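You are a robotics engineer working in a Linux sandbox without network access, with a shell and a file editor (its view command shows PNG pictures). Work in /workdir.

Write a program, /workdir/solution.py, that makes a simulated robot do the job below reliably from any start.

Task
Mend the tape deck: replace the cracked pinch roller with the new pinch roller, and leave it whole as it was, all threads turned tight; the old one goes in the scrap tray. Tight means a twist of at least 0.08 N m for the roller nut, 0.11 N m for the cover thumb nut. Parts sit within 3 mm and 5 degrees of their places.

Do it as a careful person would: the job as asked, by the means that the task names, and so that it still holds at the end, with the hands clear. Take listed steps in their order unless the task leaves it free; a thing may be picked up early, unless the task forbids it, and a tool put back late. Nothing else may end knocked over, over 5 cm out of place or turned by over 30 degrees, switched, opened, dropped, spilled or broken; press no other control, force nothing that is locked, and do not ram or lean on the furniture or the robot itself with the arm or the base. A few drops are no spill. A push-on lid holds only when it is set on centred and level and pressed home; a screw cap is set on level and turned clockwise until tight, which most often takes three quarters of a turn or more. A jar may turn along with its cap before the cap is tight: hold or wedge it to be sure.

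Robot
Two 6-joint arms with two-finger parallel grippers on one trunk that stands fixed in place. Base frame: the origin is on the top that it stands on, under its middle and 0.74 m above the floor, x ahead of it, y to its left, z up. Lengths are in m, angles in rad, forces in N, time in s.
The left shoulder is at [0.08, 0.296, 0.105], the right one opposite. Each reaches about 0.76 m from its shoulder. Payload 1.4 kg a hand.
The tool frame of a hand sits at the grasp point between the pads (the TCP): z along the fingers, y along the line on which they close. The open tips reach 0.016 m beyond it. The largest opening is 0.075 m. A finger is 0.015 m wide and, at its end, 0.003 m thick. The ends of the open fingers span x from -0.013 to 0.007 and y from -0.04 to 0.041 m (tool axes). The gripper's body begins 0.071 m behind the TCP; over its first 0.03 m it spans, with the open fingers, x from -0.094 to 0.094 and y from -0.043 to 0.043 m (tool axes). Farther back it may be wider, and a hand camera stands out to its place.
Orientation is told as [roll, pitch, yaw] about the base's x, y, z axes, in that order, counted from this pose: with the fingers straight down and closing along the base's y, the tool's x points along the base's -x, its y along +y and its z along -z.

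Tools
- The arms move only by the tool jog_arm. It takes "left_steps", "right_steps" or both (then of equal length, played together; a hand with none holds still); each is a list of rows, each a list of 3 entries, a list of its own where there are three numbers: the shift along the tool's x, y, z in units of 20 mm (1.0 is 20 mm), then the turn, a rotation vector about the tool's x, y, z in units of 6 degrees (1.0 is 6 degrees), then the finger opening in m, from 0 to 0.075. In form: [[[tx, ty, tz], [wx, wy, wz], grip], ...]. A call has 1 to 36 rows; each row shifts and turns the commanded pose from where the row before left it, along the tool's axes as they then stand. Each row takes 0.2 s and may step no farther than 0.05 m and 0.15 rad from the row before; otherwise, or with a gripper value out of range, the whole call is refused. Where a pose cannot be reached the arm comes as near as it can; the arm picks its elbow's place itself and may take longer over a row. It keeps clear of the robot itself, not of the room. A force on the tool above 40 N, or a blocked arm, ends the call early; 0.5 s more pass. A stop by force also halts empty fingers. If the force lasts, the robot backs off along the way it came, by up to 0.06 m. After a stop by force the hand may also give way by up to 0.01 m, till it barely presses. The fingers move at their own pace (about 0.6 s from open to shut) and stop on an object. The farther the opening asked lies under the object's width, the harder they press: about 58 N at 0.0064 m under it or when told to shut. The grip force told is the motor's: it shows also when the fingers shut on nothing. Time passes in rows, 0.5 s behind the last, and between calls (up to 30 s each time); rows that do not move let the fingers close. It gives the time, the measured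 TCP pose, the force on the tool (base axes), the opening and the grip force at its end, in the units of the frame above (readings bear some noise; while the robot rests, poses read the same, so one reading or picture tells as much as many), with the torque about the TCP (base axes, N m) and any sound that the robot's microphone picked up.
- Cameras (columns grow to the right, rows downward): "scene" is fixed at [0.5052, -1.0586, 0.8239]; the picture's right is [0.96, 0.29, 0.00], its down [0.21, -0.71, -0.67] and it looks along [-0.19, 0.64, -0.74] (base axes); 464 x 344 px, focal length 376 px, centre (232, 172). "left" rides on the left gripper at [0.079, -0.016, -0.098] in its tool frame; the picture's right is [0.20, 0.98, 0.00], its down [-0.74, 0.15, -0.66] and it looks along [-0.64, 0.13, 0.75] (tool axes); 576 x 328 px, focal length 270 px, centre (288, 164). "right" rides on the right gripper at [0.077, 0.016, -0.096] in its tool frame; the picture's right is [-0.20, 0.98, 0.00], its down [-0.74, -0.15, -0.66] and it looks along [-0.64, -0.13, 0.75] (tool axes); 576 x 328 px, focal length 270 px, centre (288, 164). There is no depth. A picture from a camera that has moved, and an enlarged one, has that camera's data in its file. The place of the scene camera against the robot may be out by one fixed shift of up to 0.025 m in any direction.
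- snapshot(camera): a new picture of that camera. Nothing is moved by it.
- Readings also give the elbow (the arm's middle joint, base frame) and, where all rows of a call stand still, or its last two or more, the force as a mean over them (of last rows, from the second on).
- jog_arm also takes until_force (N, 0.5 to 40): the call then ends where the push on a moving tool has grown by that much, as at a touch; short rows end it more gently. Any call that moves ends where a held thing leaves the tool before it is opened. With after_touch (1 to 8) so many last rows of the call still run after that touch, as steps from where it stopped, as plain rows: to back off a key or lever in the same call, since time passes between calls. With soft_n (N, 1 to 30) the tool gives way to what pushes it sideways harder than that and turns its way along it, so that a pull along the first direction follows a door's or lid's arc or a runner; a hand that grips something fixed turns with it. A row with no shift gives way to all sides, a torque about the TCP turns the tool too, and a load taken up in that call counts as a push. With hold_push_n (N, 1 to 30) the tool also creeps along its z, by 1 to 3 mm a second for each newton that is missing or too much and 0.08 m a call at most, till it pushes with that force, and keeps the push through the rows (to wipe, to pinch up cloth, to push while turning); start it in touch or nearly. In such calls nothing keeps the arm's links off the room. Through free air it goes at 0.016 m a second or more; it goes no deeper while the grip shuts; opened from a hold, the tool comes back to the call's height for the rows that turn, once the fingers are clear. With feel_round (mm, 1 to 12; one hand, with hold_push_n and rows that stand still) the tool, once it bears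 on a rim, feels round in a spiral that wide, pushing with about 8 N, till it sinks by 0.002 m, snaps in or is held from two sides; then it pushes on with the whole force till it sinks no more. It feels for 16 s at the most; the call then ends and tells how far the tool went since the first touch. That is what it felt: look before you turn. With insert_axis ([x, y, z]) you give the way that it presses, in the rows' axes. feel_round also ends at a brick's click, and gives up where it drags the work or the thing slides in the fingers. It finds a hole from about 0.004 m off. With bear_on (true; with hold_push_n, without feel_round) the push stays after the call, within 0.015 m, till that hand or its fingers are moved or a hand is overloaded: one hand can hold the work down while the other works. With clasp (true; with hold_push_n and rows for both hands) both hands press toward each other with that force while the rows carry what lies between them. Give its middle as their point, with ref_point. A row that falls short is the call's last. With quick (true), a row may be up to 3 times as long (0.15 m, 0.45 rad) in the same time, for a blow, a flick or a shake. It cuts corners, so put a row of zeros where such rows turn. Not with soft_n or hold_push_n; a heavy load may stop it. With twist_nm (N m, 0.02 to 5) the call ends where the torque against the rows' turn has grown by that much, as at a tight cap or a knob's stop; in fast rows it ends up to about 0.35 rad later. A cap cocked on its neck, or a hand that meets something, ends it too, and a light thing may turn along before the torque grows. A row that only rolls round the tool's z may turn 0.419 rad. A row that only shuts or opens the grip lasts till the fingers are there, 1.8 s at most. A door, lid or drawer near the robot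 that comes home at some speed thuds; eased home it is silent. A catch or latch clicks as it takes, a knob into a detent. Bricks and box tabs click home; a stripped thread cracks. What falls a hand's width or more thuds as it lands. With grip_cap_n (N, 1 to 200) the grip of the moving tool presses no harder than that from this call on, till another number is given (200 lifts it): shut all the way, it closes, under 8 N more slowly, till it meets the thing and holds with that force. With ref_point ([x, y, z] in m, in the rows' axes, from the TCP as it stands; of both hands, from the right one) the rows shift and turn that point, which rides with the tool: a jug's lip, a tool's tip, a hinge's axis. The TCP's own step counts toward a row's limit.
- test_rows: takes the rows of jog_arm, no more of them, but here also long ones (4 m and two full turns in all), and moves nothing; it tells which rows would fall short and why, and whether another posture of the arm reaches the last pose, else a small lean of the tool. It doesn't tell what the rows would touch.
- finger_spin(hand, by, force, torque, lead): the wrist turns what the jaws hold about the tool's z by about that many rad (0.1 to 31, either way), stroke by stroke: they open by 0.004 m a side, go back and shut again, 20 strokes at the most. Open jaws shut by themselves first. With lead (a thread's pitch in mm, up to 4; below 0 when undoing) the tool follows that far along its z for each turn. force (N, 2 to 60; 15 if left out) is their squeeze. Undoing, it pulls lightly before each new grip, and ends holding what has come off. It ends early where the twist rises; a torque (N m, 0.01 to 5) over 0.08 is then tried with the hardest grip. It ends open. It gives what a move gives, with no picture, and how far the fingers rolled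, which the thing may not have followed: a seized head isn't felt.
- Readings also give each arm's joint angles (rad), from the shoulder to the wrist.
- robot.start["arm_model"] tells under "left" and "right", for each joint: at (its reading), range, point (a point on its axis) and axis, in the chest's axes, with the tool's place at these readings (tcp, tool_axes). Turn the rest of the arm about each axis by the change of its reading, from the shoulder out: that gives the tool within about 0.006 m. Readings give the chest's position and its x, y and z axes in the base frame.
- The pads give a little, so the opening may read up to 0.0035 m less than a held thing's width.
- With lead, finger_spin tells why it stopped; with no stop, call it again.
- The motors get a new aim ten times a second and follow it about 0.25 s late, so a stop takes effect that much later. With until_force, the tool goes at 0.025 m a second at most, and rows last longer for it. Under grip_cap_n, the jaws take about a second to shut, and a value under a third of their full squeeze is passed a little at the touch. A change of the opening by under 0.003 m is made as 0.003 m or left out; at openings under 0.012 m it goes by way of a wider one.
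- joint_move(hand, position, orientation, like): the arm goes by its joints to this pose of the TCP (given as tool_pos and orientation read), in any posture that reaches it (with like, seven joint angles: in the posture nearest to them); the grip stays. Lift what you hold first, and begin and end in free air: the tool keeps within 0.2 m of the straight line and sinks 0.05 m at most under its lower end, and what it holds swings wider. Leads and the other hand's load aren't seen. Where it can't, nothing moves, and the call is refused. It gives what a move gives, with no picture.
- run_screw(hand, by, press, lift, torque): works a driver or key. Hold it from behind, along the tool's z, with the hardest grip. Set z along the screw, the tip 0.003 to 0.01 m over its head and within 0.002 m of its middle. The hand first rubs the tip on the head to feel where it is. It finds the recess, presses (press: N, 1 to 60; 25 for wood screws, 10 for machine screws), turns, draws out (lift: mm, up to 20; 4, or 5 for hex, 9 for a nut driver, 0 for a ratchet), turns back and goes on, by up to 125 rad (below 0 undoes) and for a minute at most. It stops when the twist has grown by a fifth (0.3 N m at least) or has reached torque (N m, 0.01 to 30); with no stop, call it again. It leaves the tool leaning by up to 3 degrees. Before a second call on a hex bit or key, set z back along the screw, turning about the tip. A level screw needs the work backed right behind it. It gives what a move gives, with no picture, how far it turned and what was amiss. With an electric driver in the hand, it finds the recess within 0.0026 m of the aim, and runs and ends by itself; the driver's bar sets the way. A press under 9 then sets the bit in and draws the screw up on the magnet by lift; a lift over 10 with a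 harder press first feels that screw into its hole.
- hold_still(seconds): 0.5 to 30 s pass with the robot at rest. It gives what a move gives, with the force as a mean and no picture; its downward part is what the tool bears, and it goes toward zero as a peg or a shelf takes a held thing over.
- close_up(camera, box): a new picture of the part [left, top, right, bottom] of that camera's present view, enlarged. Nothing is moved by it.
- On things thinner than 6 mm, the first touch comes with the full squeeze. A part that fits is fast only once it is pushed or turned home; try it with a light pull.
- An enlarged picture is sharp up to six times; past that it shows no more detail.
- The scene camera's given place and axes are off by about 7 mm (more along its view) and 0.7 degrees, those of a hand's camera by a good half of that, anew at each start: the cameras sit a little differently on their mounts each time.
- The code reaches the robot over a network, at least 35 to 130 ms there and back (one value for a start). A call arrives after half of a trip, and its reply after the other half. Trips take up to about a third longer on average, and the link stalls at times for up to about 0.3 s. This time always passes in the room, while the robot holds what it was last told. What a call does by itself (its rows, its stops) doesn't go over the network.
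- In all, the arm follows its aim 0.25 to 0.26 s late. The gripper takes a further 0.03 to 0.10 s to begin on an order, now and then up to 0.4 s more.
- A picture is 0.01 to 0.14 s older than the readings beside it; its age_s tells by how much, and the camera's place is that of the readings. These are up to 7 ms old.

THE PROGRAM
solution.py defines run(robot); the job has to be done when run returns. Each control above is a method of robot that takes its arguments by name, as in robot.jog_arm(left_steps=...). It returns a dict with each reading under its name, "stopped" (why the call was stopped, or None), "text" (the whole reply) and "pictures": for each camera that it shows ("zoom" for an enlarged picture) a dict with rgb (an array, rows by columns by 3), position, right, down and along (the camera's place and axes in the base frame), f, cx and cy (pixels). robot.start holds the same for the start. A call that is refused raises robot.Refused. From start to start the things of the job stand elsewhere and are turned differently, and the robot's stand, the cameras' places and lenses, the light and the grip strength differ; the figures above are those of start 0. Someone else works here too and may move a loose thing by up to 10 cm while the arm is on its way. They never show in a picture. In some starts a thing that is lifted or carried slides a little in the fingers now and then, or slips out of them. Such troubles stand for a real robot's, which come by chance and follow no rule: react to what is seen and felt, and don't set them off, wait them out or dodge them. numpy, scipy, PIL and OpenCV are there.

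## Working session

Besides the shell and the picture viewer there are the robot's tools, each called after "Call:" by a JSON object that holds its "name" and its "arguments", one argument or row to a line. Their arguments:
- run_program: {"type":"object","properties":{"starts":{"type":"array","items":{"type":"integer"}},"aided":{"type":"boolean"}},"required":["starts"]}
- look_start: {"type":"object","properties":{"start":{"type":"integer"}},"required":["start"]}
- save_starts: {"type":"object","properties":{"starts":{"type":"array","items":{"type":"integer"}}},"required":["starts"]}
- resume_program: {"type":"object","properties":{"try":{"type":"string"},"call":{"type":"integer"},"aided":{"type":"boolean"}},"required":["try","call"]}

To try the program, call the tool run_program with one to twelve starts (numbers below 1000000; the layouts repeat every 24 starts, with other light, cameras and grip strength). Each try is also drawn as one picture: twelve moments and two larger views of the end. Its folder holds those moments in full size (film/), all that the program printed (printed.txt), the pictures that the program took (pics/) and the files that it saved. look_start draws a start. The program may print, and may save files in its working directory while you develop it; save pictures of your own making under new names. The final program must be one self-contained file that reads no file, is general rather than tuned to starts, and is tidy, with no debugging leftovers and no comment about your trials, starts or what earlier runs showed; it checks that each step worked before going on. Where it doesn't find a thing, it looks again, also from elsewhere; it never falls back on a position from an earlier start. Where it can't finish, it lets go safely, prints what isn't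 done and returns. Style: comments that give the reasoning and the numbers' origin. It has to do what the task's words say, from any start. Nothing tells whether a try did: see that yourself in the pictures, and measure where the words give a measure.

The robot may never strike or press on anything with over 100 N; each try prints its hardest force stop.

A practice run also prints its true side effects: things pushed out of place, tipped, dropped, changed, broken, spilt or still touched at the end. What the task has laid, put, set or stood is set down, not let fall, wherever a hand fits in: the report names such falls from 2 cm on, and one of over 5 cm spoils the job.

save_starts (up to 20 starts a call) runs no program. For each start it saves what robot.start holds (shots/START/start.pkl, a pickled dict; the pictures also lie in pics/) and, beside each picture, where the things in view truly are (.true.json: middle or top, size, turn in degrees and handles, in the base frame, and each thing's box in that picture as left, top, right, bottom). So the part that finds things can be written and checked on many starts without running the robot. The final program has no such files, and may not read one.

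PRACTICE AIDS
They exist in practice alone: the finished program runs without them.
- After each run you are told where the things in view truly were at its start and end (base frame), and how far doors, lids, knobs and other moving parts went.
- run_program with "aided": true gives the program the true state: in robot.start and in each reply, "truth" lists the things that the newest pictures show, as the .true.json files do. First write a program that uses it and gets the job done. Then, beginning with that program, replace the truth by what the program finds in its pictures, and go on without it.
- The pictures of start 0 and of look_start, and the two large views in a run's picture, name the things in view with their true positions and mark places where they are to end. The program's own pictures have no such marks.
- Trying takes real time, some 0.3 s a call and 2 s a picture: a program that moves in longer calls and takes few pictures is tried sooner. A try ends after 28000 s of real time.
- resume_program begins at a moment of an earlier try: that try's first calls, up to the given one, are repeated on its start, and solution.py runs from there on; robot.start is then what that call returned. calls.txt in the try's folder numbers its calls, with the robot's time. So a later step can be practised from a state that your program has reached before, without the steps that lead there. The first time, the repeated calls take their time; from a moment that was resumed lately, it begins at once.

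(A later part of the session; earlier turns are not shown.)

Call:
{"name": "run_program", "arguments": {
  "starts": [43,44,35,55,33,60,61,41,66,45,70,47],
  "aided": true
}}

```text
start 43: the program ran to its end; ended at 1232 s after 765 calls; force stops 0; side effects: none; picture: runs/026_start43/film.png
truly, at the start (base frame, m): new pinch roller middle [0.139, -0.214, 0.007], turned 49.0 degrees; head cover middle [0.297, -0.382, 0.09], turned -46.0 degrees; cover thumb nut middle [0.248, -0.332, 0.116], turned -46.0 degrees; cover thumb nut middle [0.346, -0.432, 0.117], turned 4.0 degrees; deck scrap top [0.525, -0.553, 0.004], turned -6.0 degrees; tape deck middle [0.36, -0.321, 0.062], turned -46.0 degrees; scrap tray middle [0.525, -0.553, 0.013], turned -6.0 degrees; leaflet middle [0.501, -0.07, 0.133], turned -43.0 degrees
truly, at the end (base frame, m): head cover middle [0.296, -0.382, 0.089], turned -46.0 degrees; cover thumb nut middle [0.248, -0.332, 0.116], turned 102.0 degrees; cover thumb nut middle [0.346, -0.432, 0.116], turned -47.0 degrees; cracked pinch roller middle [0.521, -0.541, 0.011], turned -9.0 degrees; deck scrap top [0.525, -0.553, 0.004], turned -6.0 degrees; tape deck middle [0.36, -0.321, 0.062], turned -46.0 degrees; scrap tray middle [0.525, -0.553, 0.013], turned -6.0 degrees; leaflet middle [0.501, -0.07, 0.133], turned -43.0 degrees

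start 44: the program ran to its end; ended at 1240 s after 734 calls; force stops 0; side effects: none; picture: runs/026_start44/film.png
truly, at the start (base frame, m): new pinch roller middle [0.063, -0.047, 0.007], turned -149.0 degrees; head cover middle [0.298, -0.38, 0.09], turned -45.0 degrees; cover thumb nut middle [0.249, -0.331, 0.116], turned -45.0 degrees; cover thumb nut middle [0.348, -0.43, 0.116], turned -45.0 degrees; deck scrap top [0.631, -0.566, 0.004], turned -55.0 degrees; tape deck middle [0.361, -0.318, 0.062], turned -45.0 degrees
truly, at the end (base frame, m): head cover middle [0.298, -0.381, 0.089], turned -45.0 degrees; cover thumb nut middle [0.249, -0.331, 0.116], turned -32.0 degrees; cover thumb nut middle [0.348, -0.43, 0.116], turned -132.0 degrees; cracked pinch roller middle [0.631, -0.559, 0.011], turned 128.0 degrees; deck scrap top [0.632, -0.563, 0.004], turned -55.0 degrees; tape deck middle [0.361, -0.318, 0.062], turned -45.0 degrees; scrap tray middle [0.632, -0.563, 0.013], turned -55.0 degrees; leaflet middle [0.6, -0.128, 0.133], turned -59.0 degrees

start 35: the program ran to its end; ended at 1273 s after 770 calls; force stops 0; side effects: none; picture: runs/026_start35/film.png
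truly, at the start (base frame, m): new pinch roller middle [0.024, -0.121, 0.007], turned 19.0 degrees; head cover middle [0.298, -0.38, 0.09], turned -45.0 degrees; cover thumb nut middle [0.249, -0.331, 0.116], turned -45.0 degrees; cover thumb nut middle [0.348, -0.43, 0.116], turned -68.0 degrees; deck scrap top [0.428, -0.657, 0.004], turned -45.0 degrees; tape deck middle [0.361, -0.318, 0.062], turned -45.0 degrees; scrap tray middle [0.428, -0.657, 0.013], turned -45.0 degrees; leaflet middle [0.521, -0.035, 0.133], turned -54.0 degrees
truly, at the end (base frame, m): head cover middle [0.298, -0.381, 0.089], turned -45.0 degrees; cover thumb nut middle [0.348, -0.43, 0.116], turned -167.0 degrees; cracked pinch roller middle [0.432, -0.651, 0.011], turned -25.0 degrees; deck scrap top [0.428, -0.657, 0.004], turned -45.0 degrees; tape deck middle [0.361, -0.318, 0.062], turned -45.0 degrees; scrap tray middle [0.428, -0.657, 0.013], turned -45.0 degrees; leaflet middle [0.521, -0.035, 0.133], turned -54.0 degrees

start 55: the program ran to its end; ended at 1210 s after 707 calls; force stops 0; side effects: none; picture: runs/026_start55/film.png
truly, at the start (base frame, m): new pinch roller middle [0.212, -0.037, 0.007], turned 164.0 degrees; head cover middle [0.298, -0.38, 0.089], turned -45.0 degrees; cover thumb nut middle [0.249, -0.331, 0.116], turned -45.0 degrees; cover thumb nut middle [0.348, -0.43, 0.116], turned -75.0 degrees; deck scrap top [0.633, -0.484, 0.004], turned -83.0 degrees; tape deck middle [0.361, -0.318, 0.062], turned -45.0 degrees
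truly, at the end (base frame, m): head cover middle [0.297, -0.381, 0.089], turned -45.0 degrees; cover thumb nut middle [0.249, -0.331, 0.116], turned -29.0 degrees; cover thumb nut middle [0.348, -0.43, 0.116], turned -126.0 degrees; cracked pinch roller middle [0.626, -0.487, 0.011], turned 137.0 degrees; deck scrap top [0.631, -0.483, 0.004], turned -84.0 degrees; tape deck middle [0.361, -0.318, 0.062], turned -45.0 degrees; scrap tray middle [0.631, -0.483, 0.013], turned -84.0 degrees; leaflet middle [0.595, -0.113, 0.133], turned -37.0 degrees

start 33: the program ran to its end; ended at 1174 s after 698 calls; force stops 0; side effects: none; picture: runs/026_start33/film.png
truly, at the start (base frame, m): new pinch roller middle [0.243, -0.057, 0.007], turned 58.0 degrees; head cover middle [0.298, -0.38, 0.09], turned -45.0 degrees; cover thumb nut middle [0.249, -0.331, 0.116], turned -45.0 degrees; cover thumb nut middle [0.348, -0.43, 0.117], turned 76.0 degrees; deck scrap top [0.585, -0.599, 0.004], turned -35.0 degrees; tape deck middle [0.361, -0.318, 0.062], turned -45.0 degrees; scrap tray middle [0.585, -0.599, 0.013], turned -35.0 degrees
truly, at the end (base frame, m): head cover middle [0.297, -0.38, 0.089], turned -45.0 degrees; cover thumb nut middle [0.249, -0.331, 0.116], turned -30.0 degrees; cover thumb nut middle [0.348, -0.43, 0.116], turned 122.0 degrees; cracked pinch roller middle [0.588, -0.592, 0.011], turned -6.0 degrees; deck scrap top [0.585, -0.6, 0.004], turned -35.0 degrees; tape deck middle [0.361, -0.318, 0.062], turned -45.0 degrees; scrap tray middle [0.585, -0.6, 0.013], turned -35.0 degrees; leaflet middle [0.657, -0.193, 0.133], turned -50.0 degrees

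start 60: the program ran to its end; ended at 1252 s after 735 calls; force stops 0; side effects: none; picture: runs/026_start60/film.png
truly, at the start (base frame, m): new pinch roller middle [0.211, -0.079, 0.007], turned 97.0 degrees; head cover middle [0.298, -0.38, 0.09], turned -45.0 degrees; cover thumb nut middle [0.249, -0.331, 0.116], turned -45.0 degrees; cover thumb nut middle [0.348, -0.43, 0.116], turned -45.0 degrees; deck scrap top [0.606, -0.496, 0.004], turned -71.0 degrees; tape deck middle [0.361, -0.318, 0.062], turned -45.0 degrees; leaflet middle [0.546, -0.067, 0.133], turned -41.0 degrees; scrap tray middle [0.606, -0.496, 0.013], turned -71.0 degrees
truly, at the end (base frame, m): head cover middle [0.298, -0.379, 0.089], turned -45.0 degrees; cover thumb nut middle [0.249, -0.331, 0.116], turned -104.0 degrees; cover thumb nut middle [0.348, -0.43, 0.116], turned -102.0 degrees; cracked pinch roller middle [0.599, -0.496, 0.011], turned 134.0 degrees; deck scrap top [0.603, -0.493, 0.004], turned -72.0 degrees; tape deck middle [0.361, -0.318, 0.062], turned -45.0 degrees; scrap tray middle [0.603, -0.493, 0.013], turned -72.0 degrees; leaflet middle [0.546, -0.067, 0.133], turned -41.0 degrees

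start 61: the program ran to its end; ended at 1185 s after 692 calls; force stops 0; side effects: none; picture: runs/026_start61/film.png
truly, at the start (base frame, m): new pinch roller middle [0.134, -0.084, 0.007], turned -8.0 degrees; head cover middle [0.298, -0.38, 0.09], turned -45.0 degrees; cover thumb nut middle [0.249, -0.331, 0.116], turned -45.0 degrees; cover thumb nut middle [0.348, -0.43, 0.116], turned -45.0 degrees; deck scrap top [0.461, -0.642, 0.004], turned -78.0 degrees; tape deck middle [0.361, -0.318, 0.062], turned -45.0 degrees; scrap tray middle [0.461, -0.642, 0.013], turned -78.0 degrees; leaflet middle [0.551, -0.041, 0.133], turned -38.0 degrees
truly, at the end (base frame, m): head cover middle [0.298, -0.38, 0.089], turned -45.0 degrees; cover thumb nut middle [0.249, -0.331, 0.116], turned -37.0 degrees; cover thumb nut middle [0.348, -0.43, 0.116], turned -124.0 degrees; cracked pinch roller middle [0.46, -0.643, 0.011], turned 119.0 degrees; deck scrap top [0.461, -0.642, 0.004], turned -78.0 degrees; tape deck middle [0.361, -0.318, 0.062], turned -45.0 degrees; scrap tray middle [0.461, -0.642, 0.013], turned -78.0 degrees; leaflet middle [0.551, -0.041, 0.133], turned -38.0 degrees

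start 41: the simulator could not run this start; take another

start 66: the program ran to its end; ended at 1209 s after 664 calls; force stops 0; side effects: none; picture: runs/026_start66/film.png
truly, at the start (base frame, m): new pinch roller middle [0.241, -0.08, 0.007], turned 98.0 degrees; head cover middle [0.298, -0.381, 0.09], turned -45.0 degrees; cover thumb nut middle [0.249, -0.331, 0.116], turned -45.0 degrees; cover thumb nut middle [0.348, -0.43, 0.117], turned 51.0 degrees; deck scrap top [0.614, -0.542, 0.004], turned -39.0 degrees; tape deck middle [0.361, -0.318, 0.062], turned -45.0 degrees
truly, at the end (base frame, m): head cover middle [0.298, -0.381, 0.089], turned -45.0 degrees; cover thumb nut middle [0.249, -0.331, 0.116], turned -34.0 degrees; cover thumb nut middle [0.348, -0.43, 0.116], turned 114.0 degrees; cracked pinch roller middle [0.612, -0.551, 0.011], turned 3.0 degrees; deck scrap top [0.614, -0.545, 0.004], turned -39.0 degrees; tape deck middle [0.361, -0.318, 0.062], turned -45.0 degrees; scrap tray middle [0.614, -0.545, 0.013], turned -39.0 degrees; leaflet middle [0.664, -0.152, 0.133], turned -46.0 degrees

start 45: the program ran to its end; ended at 1190 s after 678 calls; force stops 0; side effects: none; picture: runs/026_start45/film.png
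truly, at the start (base frame, m): new pinch roller middle [0.191, -0.069, 0.007], turned -50.0 degrees; head cover middle [0.296, -0.383, 0.09], turned -46.0 degrees; cover thumb nut middle [0.248, -0.332, 0.116], turned -46.0 degrees; cover thumb nut middle [0.345, -0.433, 0.117], turned 113.0 degrees; deck scrap top [0.585, -0.519, 0.004], turned -60.0 degrees; tape deck middle [0.359, -0.321, 0.062], turned -46.0 degrees; leaflet middle [0.505, -0.052, 0.133], turned -50.0 degrees; scrap tray middle [0.585, -0.519, 0.013], turned -60.0 degrees
truly, at the end (base frame, m): head cover middle [0.295, -0.382, 0.089], turned -46.0 degrees; cover thumb nut middle [0.248, -0.332, 0.116], turned -36.0 degrees; cover thumb nut middle [0.345, -0.433, 0.116], turned 153.0 degrees; cracked pinch roller middle [0.579, -0.52, 0.011], turned 133.0 degrees; deck scrap top [0.584, -0.517, 0.004], turned -60.0 degrees; tape deck middle [0.359, -0.321, 0.062], turned -46.0 degrees; scrap tray middle [0.584, -0.517, 0.013], turned -60.0 degrees; leaflet middle [0.505, -0.052, 0.133], turned -50.0 degrees

start 70: the program ran to its end; ended at 1258 s after 707 calls; force stops 0; side effects: none; picture: runs/026_start70/film.png
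truly, at the start (base frame, m): new pinch roller middle [0.24, -0.109, 0.007], turned 88.0 degrees; head cover middle [0.298, -0.38, 0.09], turned -45.0 degrees; cover thumb nut middle [0.249, -0.331, 0.116], turned -45.0 degrees; cover thumb nut middle [0.348, -0.43, 0.116], turned -69.0 degrees; deck scrap top [0.584, -0.528, 0.004], turned -12.0 degrees; tape deck middle [0.361, -0.318, 0.062], turned -45.0 degrees; scrap tray middle [0.584, -0.528, 0.013], turned -12.0 degrees
truly, at the end (base frame, m): head cover middle [0.298, -0.38, 0.089], turned -45.0 degrees; cover thumb nut middle [0.249, -0.331, 0.116], turned -35.0 degrees; cover thumb nut middle [0.348, -0.43, 0.116], turned -159.0 degrees; cracked pinch roller middle [0.577, -0.527, 0.011], turned 133.0 degrees; deck scrap top [0.583, -0.526, 0.004], turned -12.0 degrees; tape deck middle [0.361, -0.318, 0.062], turned -45.0 degrees; scrap tray middle [0.583, -0.526, 0.013], turned -12.0 degrees; leaflet middle [0.609, -0.132, 0.133], turned -47.0 degrees

start 47: the program ran to its end; ended at 1164 s after 680 calls; force stops 0; side effects: none; picture: runs/026_start47/film.png
truly, at the start (base frame, m): head cover middle [0.298, -0.381, 0.09], turned -45.0 degrees; cover thumb nut middle [0.248, -0.331, 0.116], turned -45.0 degrees; cover thumb nut middle [0.347, -0.431, 0.116], turned -50.0 degrees; deck scrap top [0.556, -0.551, 0.004], turned -36.0 degrees; tape deck middle [0.36, -0.319, 0.062], turned -45.0 degrees; scrap tray middle [0.556, -0.551, 0.013], turned -36.0 degrees
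truly, at the end (base frame, m): head cover middle [0.297, -0.381, 0.089], turned -46.0 degrees; cover thumb nut middle [0.248, -0.331, 0.116], turned -31.0 degrees; cover thumb nut middle [0.347, -0.431, 0.116], turned -127.0 degrees; cracked pinch roller middle [0.553, -0.55, 0.011], turned 129.0 degrees; deck scrap top [0.555, -0.548, 0.004], turned -36.0 degrees; tape deck middle [0.36, -0.319, 0.062], turned -45.0 degrees; scrap tray middle [0.555, -0.548, 0.013], turned -36.0 degrees; leaflet middle [0.624, -0.196, 0.133], turned -41.0 degrees
```

```bash
cd /workdir
for d in runs/026_start*; do echo "== $d $(cat $d/printed.txt 2>/dev/null | head -3 | cut -c1-150) steps $(grep -c STATE $d/trace.txt) LOST $(grep -c LOST $d/trace.txt) MISS $(grep -c MISS $d/trace.txt) HUNT $(grep -c HUNT $d/trace.txt) sunk $(grep -c sunk $d/trace.txt) $(grep STATE $d/trace.txt | tail -1)"; done; ls runs/026_start35
```

```text
== runs/026_start33  steps 14 LOST 1 MISS 4 HUNT 1 sunk 6 [697 1172s] STATE s13 real 2512
== runs/026_start35  steps 14 LOST 2 MISS 7 HUNT 3 sunk 6 [769 1271s] STATE s13 real 2703
== runs/026_start43  steps 14 LOST 0 MISS 2 HUNT 1 sunk 6 [764 1230s] STATE s13 real 2617
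== runs/026_start44  steps 14 LOST 1 MISS 6 HUNT 1 sunk 6 [733 1238s] STATE s13 real 2645
== runs/026_start45  steps 14 LOST 0 MISS 2 HUNT 1 sunk 6 [677 1188s] STATE s13 real 2618
== runs/026_start47  steps 14 LOST 0 MISS 4 HUNT 1 sunk 6 [679 1163s] STATE s13 real 2476
== runs/026_start55  steps 14 LOST 0 MISS 3 HUNT 1 sunk 6 [706 1208s] STATE s13 real 2590
== runs/026_start60  steps 14 LOST 0 MISS 10 HUNT 1 sunk 6 [734 1250s] STATE s13 real 2691
== runs/026_start61  steps 14 LOST 0 MISS 2 HUNT 1 sunk 6 [691 1184s] STATE s13 real 2543
== runs/026_start66  steps 14 LOST 1 MISS 4 HUNT 2 sunk 6 [663 1207s] STATE s13 real 2557
== runs/026_start70  steps 14 LOST 0 MISS 7 HUNT 1 sunk 7 [706 1256s] STATE s13 real 2702
calls.txt
film
film.png
log.pkl
pics
printed.txt
s0.pkl
s1.pkl
s10.pkl
s11.pkl
s12.pkl
s13.pkl
s2.pkl
s3.pkl
s4.pkl
s5.pkl
s6.pkl
s7.pkl
s8.pkl
s9.pkl
solution.py
trace.txt
```

View /workdir/runs/026_start35/film.png

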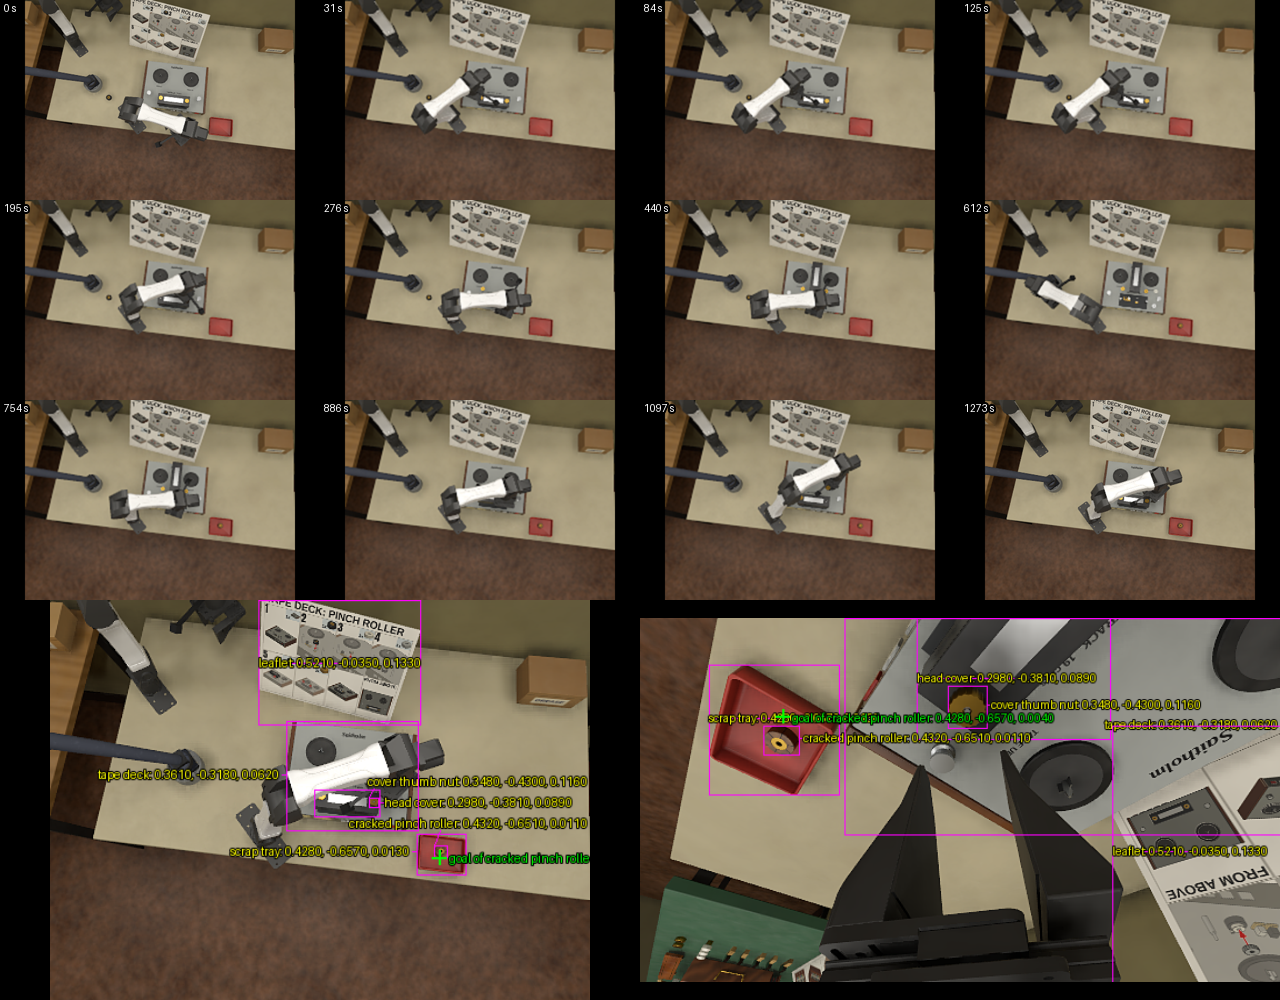

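```bash
cd /workdir && for d in runs/026_start{33,35,44,66}; do echo "== $d"; grep -n -B6 -A14 LOST $d/trace.txt | cut -c1-190; done | head -170
```

```text
== runs/026_start33
186-[272 519s] holds p [19.9 -4.4 92. ] yaw 90.0 tilt [-0.4 -0.1] F -0.4 0.0 0.9 M 0.04 -0.01 0.0 w 30.9 25.4 held [-0.7 -0.  18.6]
187-[273 524s] slid p [ 18.1  -4.4 126.4] yaw 90.0 tilt [-0.6  0. ] F -0.2 -0.7 -1.4 M 0.03 0.02 0.03 w 30.9 25.5 [-1.9 -0.  -0.2]
188-[274 524s] chose room 10 lean 15 roll 112
189-[278 532s]   tray 1.21 [364.7  59.4  14. ] 12
190-[279 532s] chose room 10 lean 19 roll 112
191-[281 535s] MISS err [ -2.5  -0.6 -13.3] yaw 128.4 tilt [  8.4 -27.3] F 0.9 -1.1 -0.7 M 0.04 0.04 0.01 w 30.9 25.4
192:[282 537s] LOST avel
193-    self.move(*across, **({'pace': 0.015, 'spin': 0.13} if self.carried is self.cover else {}))
194-    ~~~~~~~~~^^^^^^^^^^^^^^^^^^^^^^^^^^^^^^^^^^^^^^^^^^^^^^^^^^^^^^^^^^^^^^^^^^^^^^^^^^^^^^^^^^
195-  File "solution.py", line 970, in move
196-    self.give_way(poses[-1])
197-    ~~~~~~~~~~~~~^^^^^^^^^^^
198-  File "solution.py", line 978, in give_way
199-    raise Blocked('the hand is blocked')
200-<run_path>.Blocked: the hand is blocked
201-
202-[283 537s] chose room 10 lean 19 roll 112
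203-[286 541s]   tray 1.17 [364.7  59.4  14. ] 12
204-[287 544s] MISS err [-1.5 -1.3  7.5] yaw 127.6 tilt [  5.7 -18.3] F -1.4 0.3 1.1 M 0.01 0.01 0.01 w 30.9 25.3
205-[287 544s] in tray err [-1.5 -1.3  2.5] yaw 127.6 tilt [  5.7 -18.3] F -1.4 0.3 1.1 M 0.01 0.01 0.01 w 30.9 25.3
206-[289 546s] MISS err [-0.3 -0.4 10.2] yaw 127.8 tilt [  6.9 -21.8] F -0.5 1.1 0.1 M -0.02 0.0 -0.04 w 47.1 0.0
== runs/026_start35
217-[313 590s]   search new roller 0.93 [-382.8   -7.5   13.6]
218-[314 590s]   fit new roller 0.95 138/145 [-383.5   -8.6    2.9] d [-0.8 -1.1  2.3] [0. 0. 0.]
219-[315 591s]    !! jog_arm {'right hand out of reach, approached as far as the arm can': "row 3 (row 3: the arm would meet the robot's body; short by 0.007 m and 0.0 rad)"}
220-[316 592s]    !! jog_arm {'right hand out of reach, approached as far as the arm can': "row 1 (row 1: the arm would meet the robot's body; short by 0.01 m and 0.017 rad)"}
221-[317 593s]    !! jog_arm {'right hand out of reach, approached as far as the arm can': "row 1 (row 1: the arm would meet the robot's body; short by 0.01 m and 0.017 rad)"}
222-[317 593s] MISS err [-3.9  3.1 11.5] yaw 72.4 tilt [0.7 0.7] F -0.2 0.1 0.5 M -0.03 -0.01 -0.03 w 47.6 0.0
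223:[318 594s] LOST ^^^^
224-  File "solution.py", line 1188, in reach_for
225-    self.move(backed(target, thing.height + 2 * MM), target, pace=0.008)
226-    ~~~~~~~~~^^^^^^^^^^^^^^^^^^^^^^^^^^^^^^^^^^^^^^^^^^^^^^^^^^^^^^^^^^^
227-  File "solution.py", line 970, in move
228-    self.give_way(poses[-1])
229-    ~~~~~~~~~~~~~^^^^^^^^^^^
230-  File "solution.py", line 978, in give_way
231-    raise Blocked('the hand is blocked')
232-<run_path>.Blocked: the hand is blocked
233-
234-[318 594s] HUNT new roller
235-[320 597s] MISS err [ 2.   1.3 -6.7] yaw 72.3 tilt [-0.1 -0.3] F -0.3 -0.4 -0.3 M 0.0 -0.03 0.02 w 47.6 0.1
236-[323 603s]   look 0.00 0 [0. 0. 0.] [0. 0. 0.]
237-[323 603s]   search new roller 0.94 [-383.9   -7.1   13. ]
--
241-[324 603s]   fit new roller 0.85 123/145 [-382.7   -6.4    0.8] d [1.1 0.7 0.8] [ 0.  0. -0.]
242-[329 603s] chose room 10 lean 0 roll 80
243-[331 609s]    !! jog_arm {'right hand out of reach, approached as far as the arm can': "row 5 (row 5: the arm would meet the robot's body; short by 0.005 m and 0.0 rad)"}
244-[332 610s]    !! jog_arm {'right hand out of reach, approached as far as the arm can': "row 1 (row 1: the arm would meet the robot's body; short by 0.012 m and 0.0 rad)"}
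245-[333 611s]    !! jog_arm {'right hand out of reach, approached as far as the arm can': "row 1 (row 1: the arm would meet the robot's body; short by 0.012 m and 0.017 rad)"}
246-[333 611s] MISS err [-8.2  3.  49.9] yaw -128.2 tilt [0.8 2.2] F -0.1 -1.4 0.9 M 0.01 0.02 -0.02 w 47.3 0.1
247:[334 612s] LOST thing))
248-    ~~~~~~~~~~~^^^^^^^^^^^^^^^^^^^^^^^^^^^^^^^^^^^^^^^^^^^^^^^^^^^^^^^^^^^^^^
249-  File "solution.py", line 1012, in travel
250-    self.move(target, pace=0.012)
251-    ~~~~~~~~~^^^^^^^^^^^^^^^^^^^^
252-  File "solution.py", line 970, in move
253-    self.give_way(poses[-1])
254-    ~~~~~~~~~~~~~^^^^^^^^^^^
255-  File "solution.py", line 978, in give_way
256-    raise Blocked('the hand is blocked')
257-<run_path>.Blocked: the hand is blocked
258-
259-[334 612s] HUNT new roller
260-[336 614s] MISS err [ 3.2  1.1 -5.7] yaw -127.7 tilt [0.8 0.9] F 0.2 -0.6 0.3 M -0.01 0.02 0.03 w 47.3 0.1
261-[337 615s]    !! jog_arm {'right hand out of reach, approached as far as the arm can': "row 1 (row 1: the arm would meet the robot's body; short by 0.005 m and 0.035 rad)"}
== runs/026_start44
187-[278 548s]   look 0.95 140 [ 0.   0.  -0.1] [-0.  -0.1 -0. ]
188-[279 548s]   fit cracked roller 0.77 75/120 [19.4 -3.9 73.4] d [-0.1  0.1 -0. ] [-0.  0. -0.]
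189-[279 548s] holds p [19.6 -3.9 90.9] yaw 90.1 tilt [-0.1  0. ] F -0.6 0.0 0.5 M 0.02 -0.03 0.0 w 31.0 27.2 held [ 0.1  0.1 17.5]
190-[280 552s] slid p [ 18.   -4.3 126.4] yaw 90.1 tilt [-0.1  0. ] F -0.9 -0.2 -1.5 M -0.06 0.02 0.0 w 31.0 26.8 [-1.6 -0.5  0.9]
191-[281 552s] chose room 10 lean 25 roll -113
192-[284 561s] MISS err [ -4.6  -1.5 -13.9] yaw -92.6 tilt [  8.3 -25.8] F -2.6 1.2 -1.1 M -0.03 -0.01 0.01 w 31.0 26.5
193:[285 563s] LOST n put_in_tray
194-    self.travel(raised(pose, 0.05))
195-    ~~~~~~~~~~~^^^^^^^^^^^^^^^^^^^^
196-  File "solution.py", line 1012, in travel
197-    self.move(target, pace=0.012)
198-    ~~~~~~~~~^^^^^^^^^^^^^^^^^^^^
199-  File "solution.py", line 970, in move
200-    self.give_way(poses[-1])
201-    ~~~~~~~~~~~~~^^^^^^^^^^^
202-  File "solution.py", line 978, in give_way
203-    raise Blocked('the hand is blocked')
204-<run_path>.Blocked: the hand is blocked
205-
206-[286 563s] chose room 10 lean 25 roll -113
207-[287 564s] MISS err [-2.3 -1.9 -7.2] yaw -92.5 tilt [  8.6 -26.7] F -0.8 0.5 -0.6 M -0.01 0.0 0.0 w 31.0 26.8
== runs/026_start66
181-[264 540s] chose room 10 lean 24 roll 113
182-[266 545s] MISS err [ 0.2 -0.8 -8.7] yaw 133.7 tilt [ 13.1 -31.5] F -0.3 0.0 -1.4 M -0.01 -0.03 -0.03 w 30.9 22.2
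183-[268 548s]   tray 1.25 [341.4 116.9  14. ] 6
184-[269 551s] MISS err [ 1.9 -0.5  7.2] yaw 133.5 tilt [  9.6 -22.7] F -3.1 1.5 0.3 M -0.02 0.04 -0.06 w 30.9 22.0
185-[269 551s] in tray err [ 1.9 -0.5  2.2] yaw 133.5 tilt [  9.6 -22.7] F -3.1 1.5 0.3 M -0.02 0.04 -0.06 w 30.9 22.0
186-[271 554s] MISS err [ 1.8  0.7 12.2] yaw 133.7 tilt [ 11.1 -25.7] F 0.5 -0.5 0.5 M -0.02 -0.01 0.06 w 47.1 0.1
187:[272 556s] LOST recent call last):
188-  File "solution.py", line 1363, in shift
189-    put()
190-    ~~~^^
191-  File "solution.py", line 1338, in put_in_tray
192-    self.move(raised(pose, 0.04))
193-    ~~~~~~~~~^^^^^^^^^^^^^^^^^^^^
194-  File "solution.py", line 970, in move
195-    self.give_way(poses[-1])
196-    ~~~~~~~~~~~~~^^^^^^^^^^^
197-  File "solution.py", line 978, in give_way
198-    raise Blocked('the hand is blocked')
199-<run_path>.Blocked: the hand is blocked
200-
201-[272 556s] HUNT cracked roller
```

```bash
cd /workdir && for d in runs/026_start*; do echo "== $d"; grep -h "MISS\|=====" $d/trace.txt | awk '/=====/{s=$4;next}{print s, $0}' | cut -c1-140; done
```

```text
== runs/026_start33
7 [281 535s] MISS err [ -2.5  -0.6 -13.3] yaw 128.4 tilt [  8.4 -27.3] F 0.9 -1.1 -0.7 M 0.04 0.04 0.01 w 30.9 25.4
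7 [287 544s] MISS err [-1.5 -1.3  7.5] yaw 127.6 tilt [  5.7 -18.3] F -1.4 0.3 1.1 M 0.01 0.01 0.01 w 30.9 25.3
7 [289 546s] MISS err [-0.3 -0.4 10.2] yaw 127.8 tilt [  6.9 -21.8] F -0.5 1.1 0.1 M -0.02 0.0 -0.04 w 47.1 0.0
8 [293 549s] MISS err [-0.5  0.5 11.9] yaw 127.8 tilt [  9.2 -30.7] F 0.1 0.6 0.2 M 0.0 -0.01 0.0 w 47.1 0.0
== runs/026_start35
7 [292 564s] MISS err [-0.5  0.  -9.6] yaw 111.6 tilt [ -0.2 -12.7] F 2.1 -2.6 -0.5 M 0.01 -0.01 0.04 w 31.0 26.9
7 [295 570s] MISS err [1.1 0.6 8.7] yaw 109.6 tilt [ 0.3 -0.9] F 1.8 -1.0 3.7 M 0.08 0.01 -0.03 w 31.0 27.0
8 [317 593s] MISS err [-3.9  3.1 11.5] yaw 72.4 tilt [0.7 0.7] F -0.2 0.1 0.5 M -0.03 -0.01 -0.03 w 47.6 0.0
8 [320 597s] MISS err [ 2.   1.3 -6.7] yaw 72.3 tilt [-0.1 -0.3] F -0.3 -0.4 -0.3 M 0.0 -0.03 0.02 w 47.6 0.1
8 [333 611s] MISS err [-8.2  3.  49.9] yaw -128.2 tilt [0.8 2.2] F -0.1 -1.4 0.9 M 0.01 0.02 -0.02 w 47.3 0.1
8 [336 614s] MISS err [ 3.2  1.1 -5.7] yaw -127.7 tilt [0.8 0.9] F 0.2 -0.6 0.3 M -0.01 0.02 0.03 w 47.3 0.1
8 [338 617s] MISS err [ 5.1 -5.4 -2.6] yaw 175.7 tilt [-0.6 -2.4] F 0.1 0.2 -1.0 M -0.03 0.02 -0.01 w 8.1 0.1
== runs/026_start43
7 [280 540s] MISS err [-2.7  0.6  7. ] yaw 127.1 tilt [ 0.8 -2.1] F -3.3 1.6 -1.3 M -0.03 -0.01 -0.03 w 31.0 20.7
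8 [286 545s] MISS err [ 0.9  0.3 10.7] yaw 128.6 tilt [  5.1 -16.3] F 0.8 0.7 1.0 M 0.0 -0.04 0.01 w 47.1 0.2
== runs/026_start44
3 [142 318s] MISS err [-2.8  0.2 -5.7] yaw -101.8 tilt [0.3 1. ] F 0.7 -0.4 0.2 M 0.0 0.03 0.05 w 21.9 26.4
7 [284 561s] MISS err [ -4.6  -1.5 -13.9] yaw -92.6 tilt [  8.3 -25.8] F -2.6 1.2 -1.1 M -0.03 -0.01 0.01 w 31.0 26.5
7 [287 564s] MISS err [-2.3 -1.9 -7.2] yaw -92.5 tilt [  8.6 -26.7] F -0.8 0.5 -0.6 M -0.01 0.0 0.0 w 31.0 26.8
7 [290 569s] MISS err [2.6 0.1 8.5] yaw -92.0 tilt [  8.2 -25.4] F -3.0 1.9 0.9 M 0.02 -0.01 -0.02 w 31.0 27.1
7 [292 571s] MISS err [ 1.4  0.  10. ] yaw -92.0 tilt [  9.2 -27.6] F 2.4 -1.5 1.4 M 0.07 -0.02 -0.01 w 46.9 0.0
8 [296 574s] MISS err [-1.5 -0.5  8.3] yaw -91.9 tilt [ 11.8 -35.6] F -1.1 1.5 -0.1 M -0.02 -0.01 -0.01 w 46.9 0.1
== runs/026_start45
7 [273 543s] MISS err [-0.2 -1.7  6.8] yaw -88.8 tilt [  5.2 -14.1] F -3.0 2.0 1.8 M 0.02 0.0 -0.01 w 31.0 21.1
7 [275 546s] MISS err [2.2 0.5 9.1] yaw -88.9 tilt [  6.6 -17.6] F -2.0 1.4 -0.8 M -0.01 0.02 0.0 w 47.0 0.1
== runs/026_start47
7 [283 554s] MISS err [-2.2 -1.1  7. ] yaw -92.5 tilt [  3.6 -12.1] F 1.1 -0.2 2.7 M 0.06 0.08 0.05 w 31.0 21.5
7 [285 557s] MISS err [ 0.3 -1.  10. ] yaw -93.2 tilt [  4.5 -15.6] F 1.6 -1.1 0.5 M 0.01 0.03 -0.02 w 47.0 0.0
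8 [289 560s] MISS err [-2.3 -0.2  8.6] yaw -93.4 tilt [  7.5 -24.3] F -0.3 -0.9 0.5 M 0.0 -0.05 0.01 w 47.0 0.1
8 [316 594s] MISS err [-0.1 -0.2  6. ] yaw 90.5 tilt [ 0. -1.] F -0.8 0.7 -0.1 M -0.01 -0.01 -0.04 w 31.0 27.2
== runs/026_start55
7 [280 558s] MISS err [-0.5 -0.9 -6.5] yaw -86.5 tilt [ 11.9 -26. ] F -0.9 0.1 -0.3 M 0.04 0.01 0.01 w 31.0 22.1
7 [283 564s] MISS err [1.3 0.1 8.9] yaw -85.6 tilt [  7.4 -16.7] F -3.5 1.9 -0.7 M -0.05 -0.02 0.01 w 31.0 22.1
7 [285 567s] MISS err [3.9 0.5 8. ] yaw -86.0 tilt [  8.7 -19.6] F -0.5 -0.4 -0.1 M 0.02 -0.01 -0.04 w 47.0 0.1
== runs/026_start60
1 [13 16s] MISS err [-5.1 -3.1 -4.2] yaw 82.1 tilt [ 0.6 -2.2] F -1.0 0.5 -1.4 M 0.04 0.0 -0.02 w 75.1 0.1
4 [180 361s] MISS err [-4.3 -3.6 -2.7] yaw 90.5 tilt [ 4.5 -4.6] F -0.3 -0.7 -1.4 M -0.01 0.01 0.01 w 55.6 23.8
6 [270 537s] MISS err [-3.6 -4.4 -4.5] yaw 89.7 tilt [ 3.6 -7.2] F -2.0 0.1 -1.2 M -0.03 -0.03 0.0 w 20.0 23.1
7 [282 551s] MISS err [5.4 2.6 2.8] yaw 90.2 tilt [ 1.6 -2.7] F -0.1 -0.3 0.2 M -0.01 -0.04 -0.01 w 47.3 0.0
7 [297 572s] MISS err [ -2.9  -2.  -10.3] yaw -87.2 tilt [  9.  -21.2] F 0.0 -0.5 -0.4 M 0.01 0.0 -0.01 w 31.1 25.1
7 [299 575s] MISS err [0.5 0.5 6.5] yaw -86.7 tilt [  8.7 -19.9] F -0.3 1.1 0.8 M 0.03 0.03 0.01 w 31.1 24.9
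7 [301 577s] MISS err [ 0.5  0.2 10.7] yaw -86.3 tilt [  9.8 -23.1] F -0.4 0.1 -0.3 M -0.02 -0.04 0.02 w 47.0 0.2
8 [305 580s] MISS err [-2.4 -0.   5.7] yaw -86.5 tilt [ 13.3 -30. ] F -0.9 0.1 0.6 M 0.05 0.01 0.03 w 47.0 0.0
8 [310 590s] MISS err [ 1.1 -5.5 -2.6] yaw 96.2 tilt [ 1.4 -0. ] F -1.0 -0.9 -1.5 M -0.05 0.01 0.0 w 46.7 0.2
9 [345 626s] MISS err [-4.3 -2.9 -4.2] yaw 89.6 tilt [ 3.5 -7.2] F -0.6 -0.1 -1.0 M -0.01 0.02 -0.01 w 37.0 0.1
== runs/026_start61
7 [281 552s] MISS err [-0.8 -0.6  7.6] yaw -105.7 tilt [ 0.5 -7.2] F 0.7 -0.1 3.1 M 0.05 0.05 -0.02 w 30.9 22.1
7 [283 555s] MISS err [ 1.5 -0.6 10.1] yaw -106.1 tilt [  0.6 -11.1] F -0.5 -0.1 0.9 M 0.01 0.03 -0.01 w 46.9 0.0
== runs/026_start66
7 [266 545s] MISS err [ 0.2 -0.8 -8.7] yaw 133.7 tilt [ 13.1 -31.5] F -0.3 0.0 -1.4 M -0.01 -0.03 -0.03 w 30.9 22.2
7 [269 551s] MISS err [ 1.9 -0.5  7.2] yaw 133.5 tilt [  9.6 -22.7] F -3.1 1.5 0.3 M -0.02 0.04 -0.06 w 30.9 22.0
7 [271 554s] MISS err [ 1.8  0.7 12.2] yaw 133.7 tilt [ 11.1 -25.7] F 0.5 -0.5 0.5 M -0.02 -0.01 0.06 w 47.1 0.1
7 [274 558s] MISS err [-1.7 -0.2  6.4] yaw 133.5 tilt [ 14.  -33.1] F 0.3 0.1 0.6 M 0.01 0.03 -0.03 w 47.1 0.1
== runs/026_start70
7 [285 574s] MISS err [-2.7 -0.8 -5.5] yaw -90.9 tilt [  5.9 -17. ] F -1.7 1.2 -0.7 M 0.01 -0.02 0.01 w 31.1 20.6
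7 [287 578s] MISS err [-1.1 -1.1  6.2] yaw -90.3 tilt [  5.2 -14.7] F -2.7 1.4 1.4 M 0.0 0.07 -0.03 w 31.1 20.9
7 [289 580s] MISS err [3.2 1.3 9.7] yaw -90.5 tilt [  6.4 -18.4] F -1.2 0.9 -0.4 M 0.0 -0.04 0.02 w 46.9 0.0
8 [293 583s] MISS err [-1.3 -0.8  7.5] yaw -90.8 tilt [  9.4 -26.4] F 0.0 -0.4 1.1 M 0.0 0.01 -0.04 w 46.9 0.1
8 [321 618s] MISS err [ 1.  -0.1 21.5] yaw 90.2 tilt [ 1.1 -2.6] F -1.5 2.5 12.2 M 0.01 -0.02 0.03 w 30.1 23.0
8 [322 620s] MISS err [-0.3 -0.8 23.3] yaw 90.1 tilt [ 0.8 -2.2] F -0.6 2.2 13.3 M 0.02 0.0 0.01 w 30.1 23.4
8 [323 621s] MISS err [-0.7 -0.3 19.6] yaw 90.1 tilt [ 0.4 -1.7] F -0.6 0.7 0.5 M -0.01 -0.02 -0.01 w 30.1 23.2
```

```bash
cd /workdir && awk '/===== 8/,/===== 9/' runs/026_start70/trace.txt | tail -42 | cut -c1-170; cat tmp/t14.py; awk '/===== 8/,/===== 9/' runs/026_start35/trace.txt | grep -v "^ \|search\|pulse\|^$" | cut -c1-170 | tail -42
```

```text
[295 589s]   search new roller 0.14 [-179.3  205.6   81.5]
[295 589s]   search new roller 0.00 [-129.3  131.6   86.5]
[295 589s]   search new roller -1.00 [-575.3 -198.4  122. ]
[296 589s]   fit new roller 0.92 134/145 [-237.5  151.8    1.8] d [ 0.7 -0.7  1.8] [0. 0. 0.]
[300 589s] chose room 10 lean 0 roll 40
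[303 596s]   look 0.00 0 [0. 0. 0.] [0. 0. 0.]
[303 596s]   search new roller 0.90 [-236.5  151.8   14.8]
[304 596s]   fit new roller 0.86 124/145 [-236.8  152.1    1.3] d [-0.3  0.2 -0.5] [ 0. -0. -0.]
[305 598s] at new roller err [ 0.5  0.1 -0.8] yaw 131.6 tilt [-0.1 -0. ] F 0.2 0.7 -0.4 M 0.0 0.0 -0.01 w 47.6 0.0
[308 600s]   fit new roller 0.77 92/145 [-236.1  152.     1.7] d [ 0.3 -0.4  0.4] [ 0. -0.  0.]
[308 600s] holds p [-236.1  152.1   18.5] yaw 131.5 tilt [-0.2 -0.1] F 0.2 -0.8 -0.2 M 0.05 0.02 0.02 w 30.1 23.2 held [-0.1  0.  16.9]
[312 609s]   look 0.96 245 [ 0.7 -0.6 -0. ] [-0.1  0.  -0.1]
[313 609s]   fit new roller 0.71 85/145 [ 0.  -0.  16.8] d [ 0.1 -0.  -0. ] [-0. -0. -0.]
[315 611s]   look 0.94 216 [-0.2  0.7 -0.2] [ 0.  -0.   0.2]
[316 611s]   fit new roller 0.83 99/145 [ 0.  -0.  16.8] d [ 0. -0. -0.] [-0. -0. -0.]
[316 611s]   lined [ 0.9 -1.   1.1] [-0.1 -0.  -0.3]
[317 613s]     pulse [ 0.9 -1.   1.1 -0.3] [-3.2 -0.   7.1  0. ] [-0.5  0.1  5.3 -1.8] [1.15, 1.31, 1.94, 1.5]
[318 613s]   look 0.94 220 [-0.1  0.1  0.1] [ 0.   0.1 -0.1]
[319 613s]   fit new roller 0.73 87/145 [ 0.1  0.  16.8] d [ 0.  0. -0.] [-0. -0. -0.]
[319 613s]   lined [ 0.4 -0.2  0.6] [ 0.1  0.2 -0.3]
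[320 615s] sunk p [ 19.6  -3.5 112.9] yaw 90.2 tilt [-1.3  1.4] F -0.1 -0.2 -0.1 M -0.01 -0.01 0.01 w 30.1 23.1 [-0.6 -0.  -5.9]
[321 618s] MISS err [ 1.  -0.1 21.5] yaw 90.2 tilt [ 1.1 -2.6] F -1.5 2.5 12.2 M 0.01 -0.02 0.03 w 30.1 23.0
[321 618s] slid p [ 20.1  -3.9 109.8] yaw 90.2 tilt [ 1.1 -2.6] F -1.5 2.5 12.2 M 0.01 -0.02 0.03 w 30.1 23.0 [ 1.8  0.3 21.5]
[322 620s] MISS err [-0.3 -0.8 23.3] yaw 90.1 tilt [ 0.8 -2.2] F -0.6 2.2 13.3 M 0.02 0.0 0.01 w 30.1 23.4
[322 620s] slid p [ 20.6  -4.3 109.6] yaw 90.1 tilt [ 0.8 -2.2] F -0.6 2.2 13.3 M 0.02 0.0 0.01 w 30.1 23.4 [ 0.4 -0.5 23.3]
[323 621s] MISS err [-0.7 -0.3 19.6] yaw 90.1 tilt [ 0.4 -1.7] F -0.6 0.7 0.5 M -0.01 -0.02 -0.01 w 30.1 23.2
[323 621s] slid p [ 20.6  -4.3 102.9] yaw 90.1 tilt [ 0.4 -1.7] F -0.6 0.7 0.5 M -0.01 -0.02 -0.01 w 30.1 23.2 [-0.2 -0.1 19.6]
[324 626s] slid p [ 21.3  -3.9 125.9] yaw 90.1 tilt [ 0.1 -0. ] F 0.0 0.2 0.2 M -0.01 0.02 -0.01 w 30.1 23.0 [0.2 0.3 2.1]
[326 627s]   look 0.93 219 [-0.  -0.5  0.3] [ 0.  0. -0.]
[327 627s]   fit new roller 0.76 91/145 [-0.1 -0.  16.8] d [-0.2 -0.  -0. ] [-0. -0. -0.]
[327 627s]   lined [-0.4  0.2 -1.8] [-0.2 -0.  -0. ]
[328 628s]     pulse [-0.4  0.2 -1.8 -0. ] [ 7.  1. -2.  0.] [ 4.2  3.1 -2.1 -0.1] [1.21, 1.22, 1.94, 1.5]
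[329 629s]     pulse [ 0.5  0.3 -0.8 -0.1] [ 2.8 -2.1  0.   0. ] [ 0.4 -0.8  0.3 -0. ] [1.27, 1.27, 1.94, 1.5]
[330 629s]   look 0.94 220 [ 0.1  0.1 -0. ] [-0.1 -0.   0. ]
[331 629s]   fit new roller 0.75 89/145 [-0.1 -0.  16.7] d [ 0.  0. -0.] [-0. -0. -0.]
[331 629s]   lined [ 0.1  0.2 -0.6] [-0.1 -0.4 -0.1]
[332 632s] sunk p [ 19.8  -4.3 114.4] yaw 89.9 tilt [-1.  2.] F -0.7 0.1 -0.7 M -0.03 0.03 -0.02 w 30.1 23.1 [-0.6 -0.6 -4.4]
[333 635s] slid p [20.2 -3.7 90.6] yaw 89.9 tilt [-0.5 -0.4] F -0.1 -0.4 0.4 M -0.04 0.0 0.04 w 30.1 23.4 [1.  0.7 2.3]
[335 636s]   look 0.92 152 [-0.2  0.1 -0.1] [-0.1 -0.1 -0. ]
[336 636s]   fit new roller 0.73 106/145 [20.  -3.5 73.7] d [0.2 0.4 0.2] [-0.  0. -0.]
[336 636s] STATE s8 real 1292
[336 636s] ===== 9 put on the spacer
exec(open('/workdir/tmp/lib.py').read())
run=sys.argv[1];a,b=int(sys.argv[2]),int(sys.argv[3]);L=load(run);K=Kinematics(L[0][2])
print('low',K.low,'high',K.high)
# replay from the measured pose before call a
j=max(i for i in range(a) if L[i][0]=='jog_arm')
r=L[j][2];rough=np.array(r['right_joint angles'])[K.JOINTS];q=K.solve(read_pose(r),rough,rough-.02,rough+.02);P=K.pose(q)
np.set_printoptions(precision=3)
for i in range(a,b):
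    n,k,r=L[i]
    if n!='jog_arm': continue
    qs=[]
    for s,w,g in k['right_steps']:
        P=P@frame(np.array(s)*0.02,turn(np.array(w)*6*DEG));q=K.solve(P,q,K.low,K.high);qs.append(q)
    rough=np.array(r['right_joint angles'])[K.JOINTS];m=K.solve(read_pose(r),rough,rough-.02,rough+.02)
    print(i,'rows',len(qs),'t %.1f'%(r['time']-L[j][2]['time']),'q' if k.get('quick') else '', 'STOP' if r['stopped'] else '','meas',m,'meas-cmd',(m-q),'mm',difference(K.pose(m),P)[:3]*1e3)
    if os.environ.get('V')==str(i): print(np.array(qs))
    j=i
    if r['stopped'] or 'short by' in r['text']: P=read_pose(r);q=m
[318 594s] LOST ^^^^
<run_path>.Blocked: the hand is blocked
[318 594s] HUNT new roller
[320 597s] MISS err [ 2.   1.3 -6.7] yaw 72.3 tilt [-0.1 -0.3] F -0.3 -0.4 -0.3 M 0.0 -0.03 0.02 w 47.6 0.1
[323 603s]   look 0.00 0 [0. 0. 0.] [0. 0. 0.]
[324 603s]   fit new roller 0.85 123/145 [-382.7   -6.4    0.8] d [1.1 0.7 0.8] [ 0.  0. -0.]
[329 603s] chose room 10 lean 0 roll 80
[331 609s]    !! jog_arm {'right hand out of reach, approached as far as the arm can': "row 5 (row 5: the arm would meet the robot's body; short by 0.005 m and 0.0 rad)"}
[332 610s]    !! jog_arm {'right hand out of reach, approached as far as the arm can': "row 1 (row 1: the arm would meet the robot's body; short by 0.012 m and 0.0 rad)"}
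[333 611s]    !! jog_arm {'right hand out of reach, approached as far as the arm can': "row 1 (row 1: the arm would meet the robot's body; short by 0.012 m and 0.017 rad)
[333 611s] MISS err [-8.2  3.  49.9] yaw -128.2 tilt [0.8 2.2] F -0.1 -1.4 0.9 M 0.01 0.02 -0.02 w 47.3 0.1
[334 612s] LOST thing))
<run_path>.Blocked: the hand is blocked
[334 612s] HUNT new roller
[336 614s] MISS err [ 3.2  1.1 -5.7] yaw -127.7 tilt [0.8 0.9] F 0.2 -0.6 0.3 M -0.01 0.02 0.03 w 47.3 0.1
[337 615s]    !! jog_arm {'right hand out of reach, approached as far as the arm can': "row 1 (row 1: the arm would meet the robot's body; short by 0.005 m and 0.035 rad)
[338 617s] MISS err [ 5.1 -5.4 -2.6] yaw 175.7 tilt [-0.6 -2.4] F 0.1 0.2 -1.0 M -0.03 0.02 -0.01 w 8.1 0.1
[339 617s]   look 0.00 0 [0. 0. 0.] [0. 0. 0.]
[340 617s]   fit new roller 0.92 133/145 [-381.4   -6.5    1.3] d [1.5 0.6 1.3] [0. 0. 0.]
[344 617s] chose room 10 lean 0 roll 100
[348 627s]   look 0.00 0 [0. 0. 0.] [0. 0. 0.]
[349 627s]   fit new roller 0.90 131/145 [-383.8   -7.1    4.3] d [0.6 1.4 3. ] [0. 0. 0.]
[353 632s] at new roller err [-0.1 -0.6 -0.7] yaw -108.4 tilt [-0.4  0.3] F 0.1 -0.1 -0.9 M 0.0 0.01 -0.02 w 46.7 0.0
[356 634s]   fit new roller 0.89 108/145 [-383.4   -7.2    5.2] d [ 0.3 -0.1  0.9] [0. 0. 0.]
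[356 634s] holds p [-384.    -7.8   21.8] yaw -108.2 tilt [-0.4  0.2] F -0.7 -0.5 -1.4 M 0.0 -0.01 0.01 w 31.0 21.6 held [ 0.8  0.4 16.5]
[360 644s]   look 0.95 228 [-0.6  0.5  0.1] [-0.  -0.   0.2]
[361 644s]   fit new roller 0.79 96/145 [ 0.8  0.4 16.6] d [-0. -0.  0.] [ 0. -0. -0.]
[363 646s]   look 0.95 211 [-0.2 -0.2  0.1] [-0.1  0.1 -0. ]
[364 646s]   fit new roller 0.75 90/145 [ 0.8  0.3 16.6] d [-0.  -0.1  0. ] [ 0.  0. -0.]
[364 646s]   lined [ 0.4 -0.8 -0. ] [ 0.1 -0.2 -0.1]
[369 650s]   look 0.96 215 [-0.   0.4 -0.3] [ 0.  0. -0.]
[370 650s]   fit new roller 0.78 93/145 [ 0.8  0.3 16.6] d [-0. -0.  0.] [ 0.  0. -0.]
[370 650s]   lined [ 0.2 -0.5 -0.1] [ 0.2 -0.1 -0.1]
[372 651s]   look 0.95 211 [ 0.2 -0.   0.1] [ 0.  -0.1 -0. ]
[373 651s]   fit new roller 0.78 93/145 [ 0.8  0.3 16.6] d [0. 0. 0.] [ 0. -0. -0.]
[373 651s]   lined [-0.2  0.  -0.2] [ 0.3  0.  -0.1]
[374 653s] sunk p [ 20.1  -3.2 112.2] yaw 89.9 tilt [-1.   1.8] F 0.0 -0.2 -1.2 M 0.02 -0.03 0.02 w 30.7 21.4 [-0.5 -0.3 -6.4]
[375 656s] slid p [20.  -3.4 90.6] yaw 89.9 tilt [ 0.6 -0.2] F -0.8 0.5 2.6 M -0.01 0.02 -0.02 w 30.7 21.1 [0.4 0.2 2.4]
[377 657s]   look 0.95 158 [-0.2  0.   0.4] [-0.  -0.   0.1]
[378 657s]   fit new roller 0.79 114/145 [19.9 -3.6 73.6] d [0.1 0.3 0.1] [-0.  0.  0.]
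[378 657s] STATE s8 real 1329
[378 657s] ===== 9 put on the spacer
```

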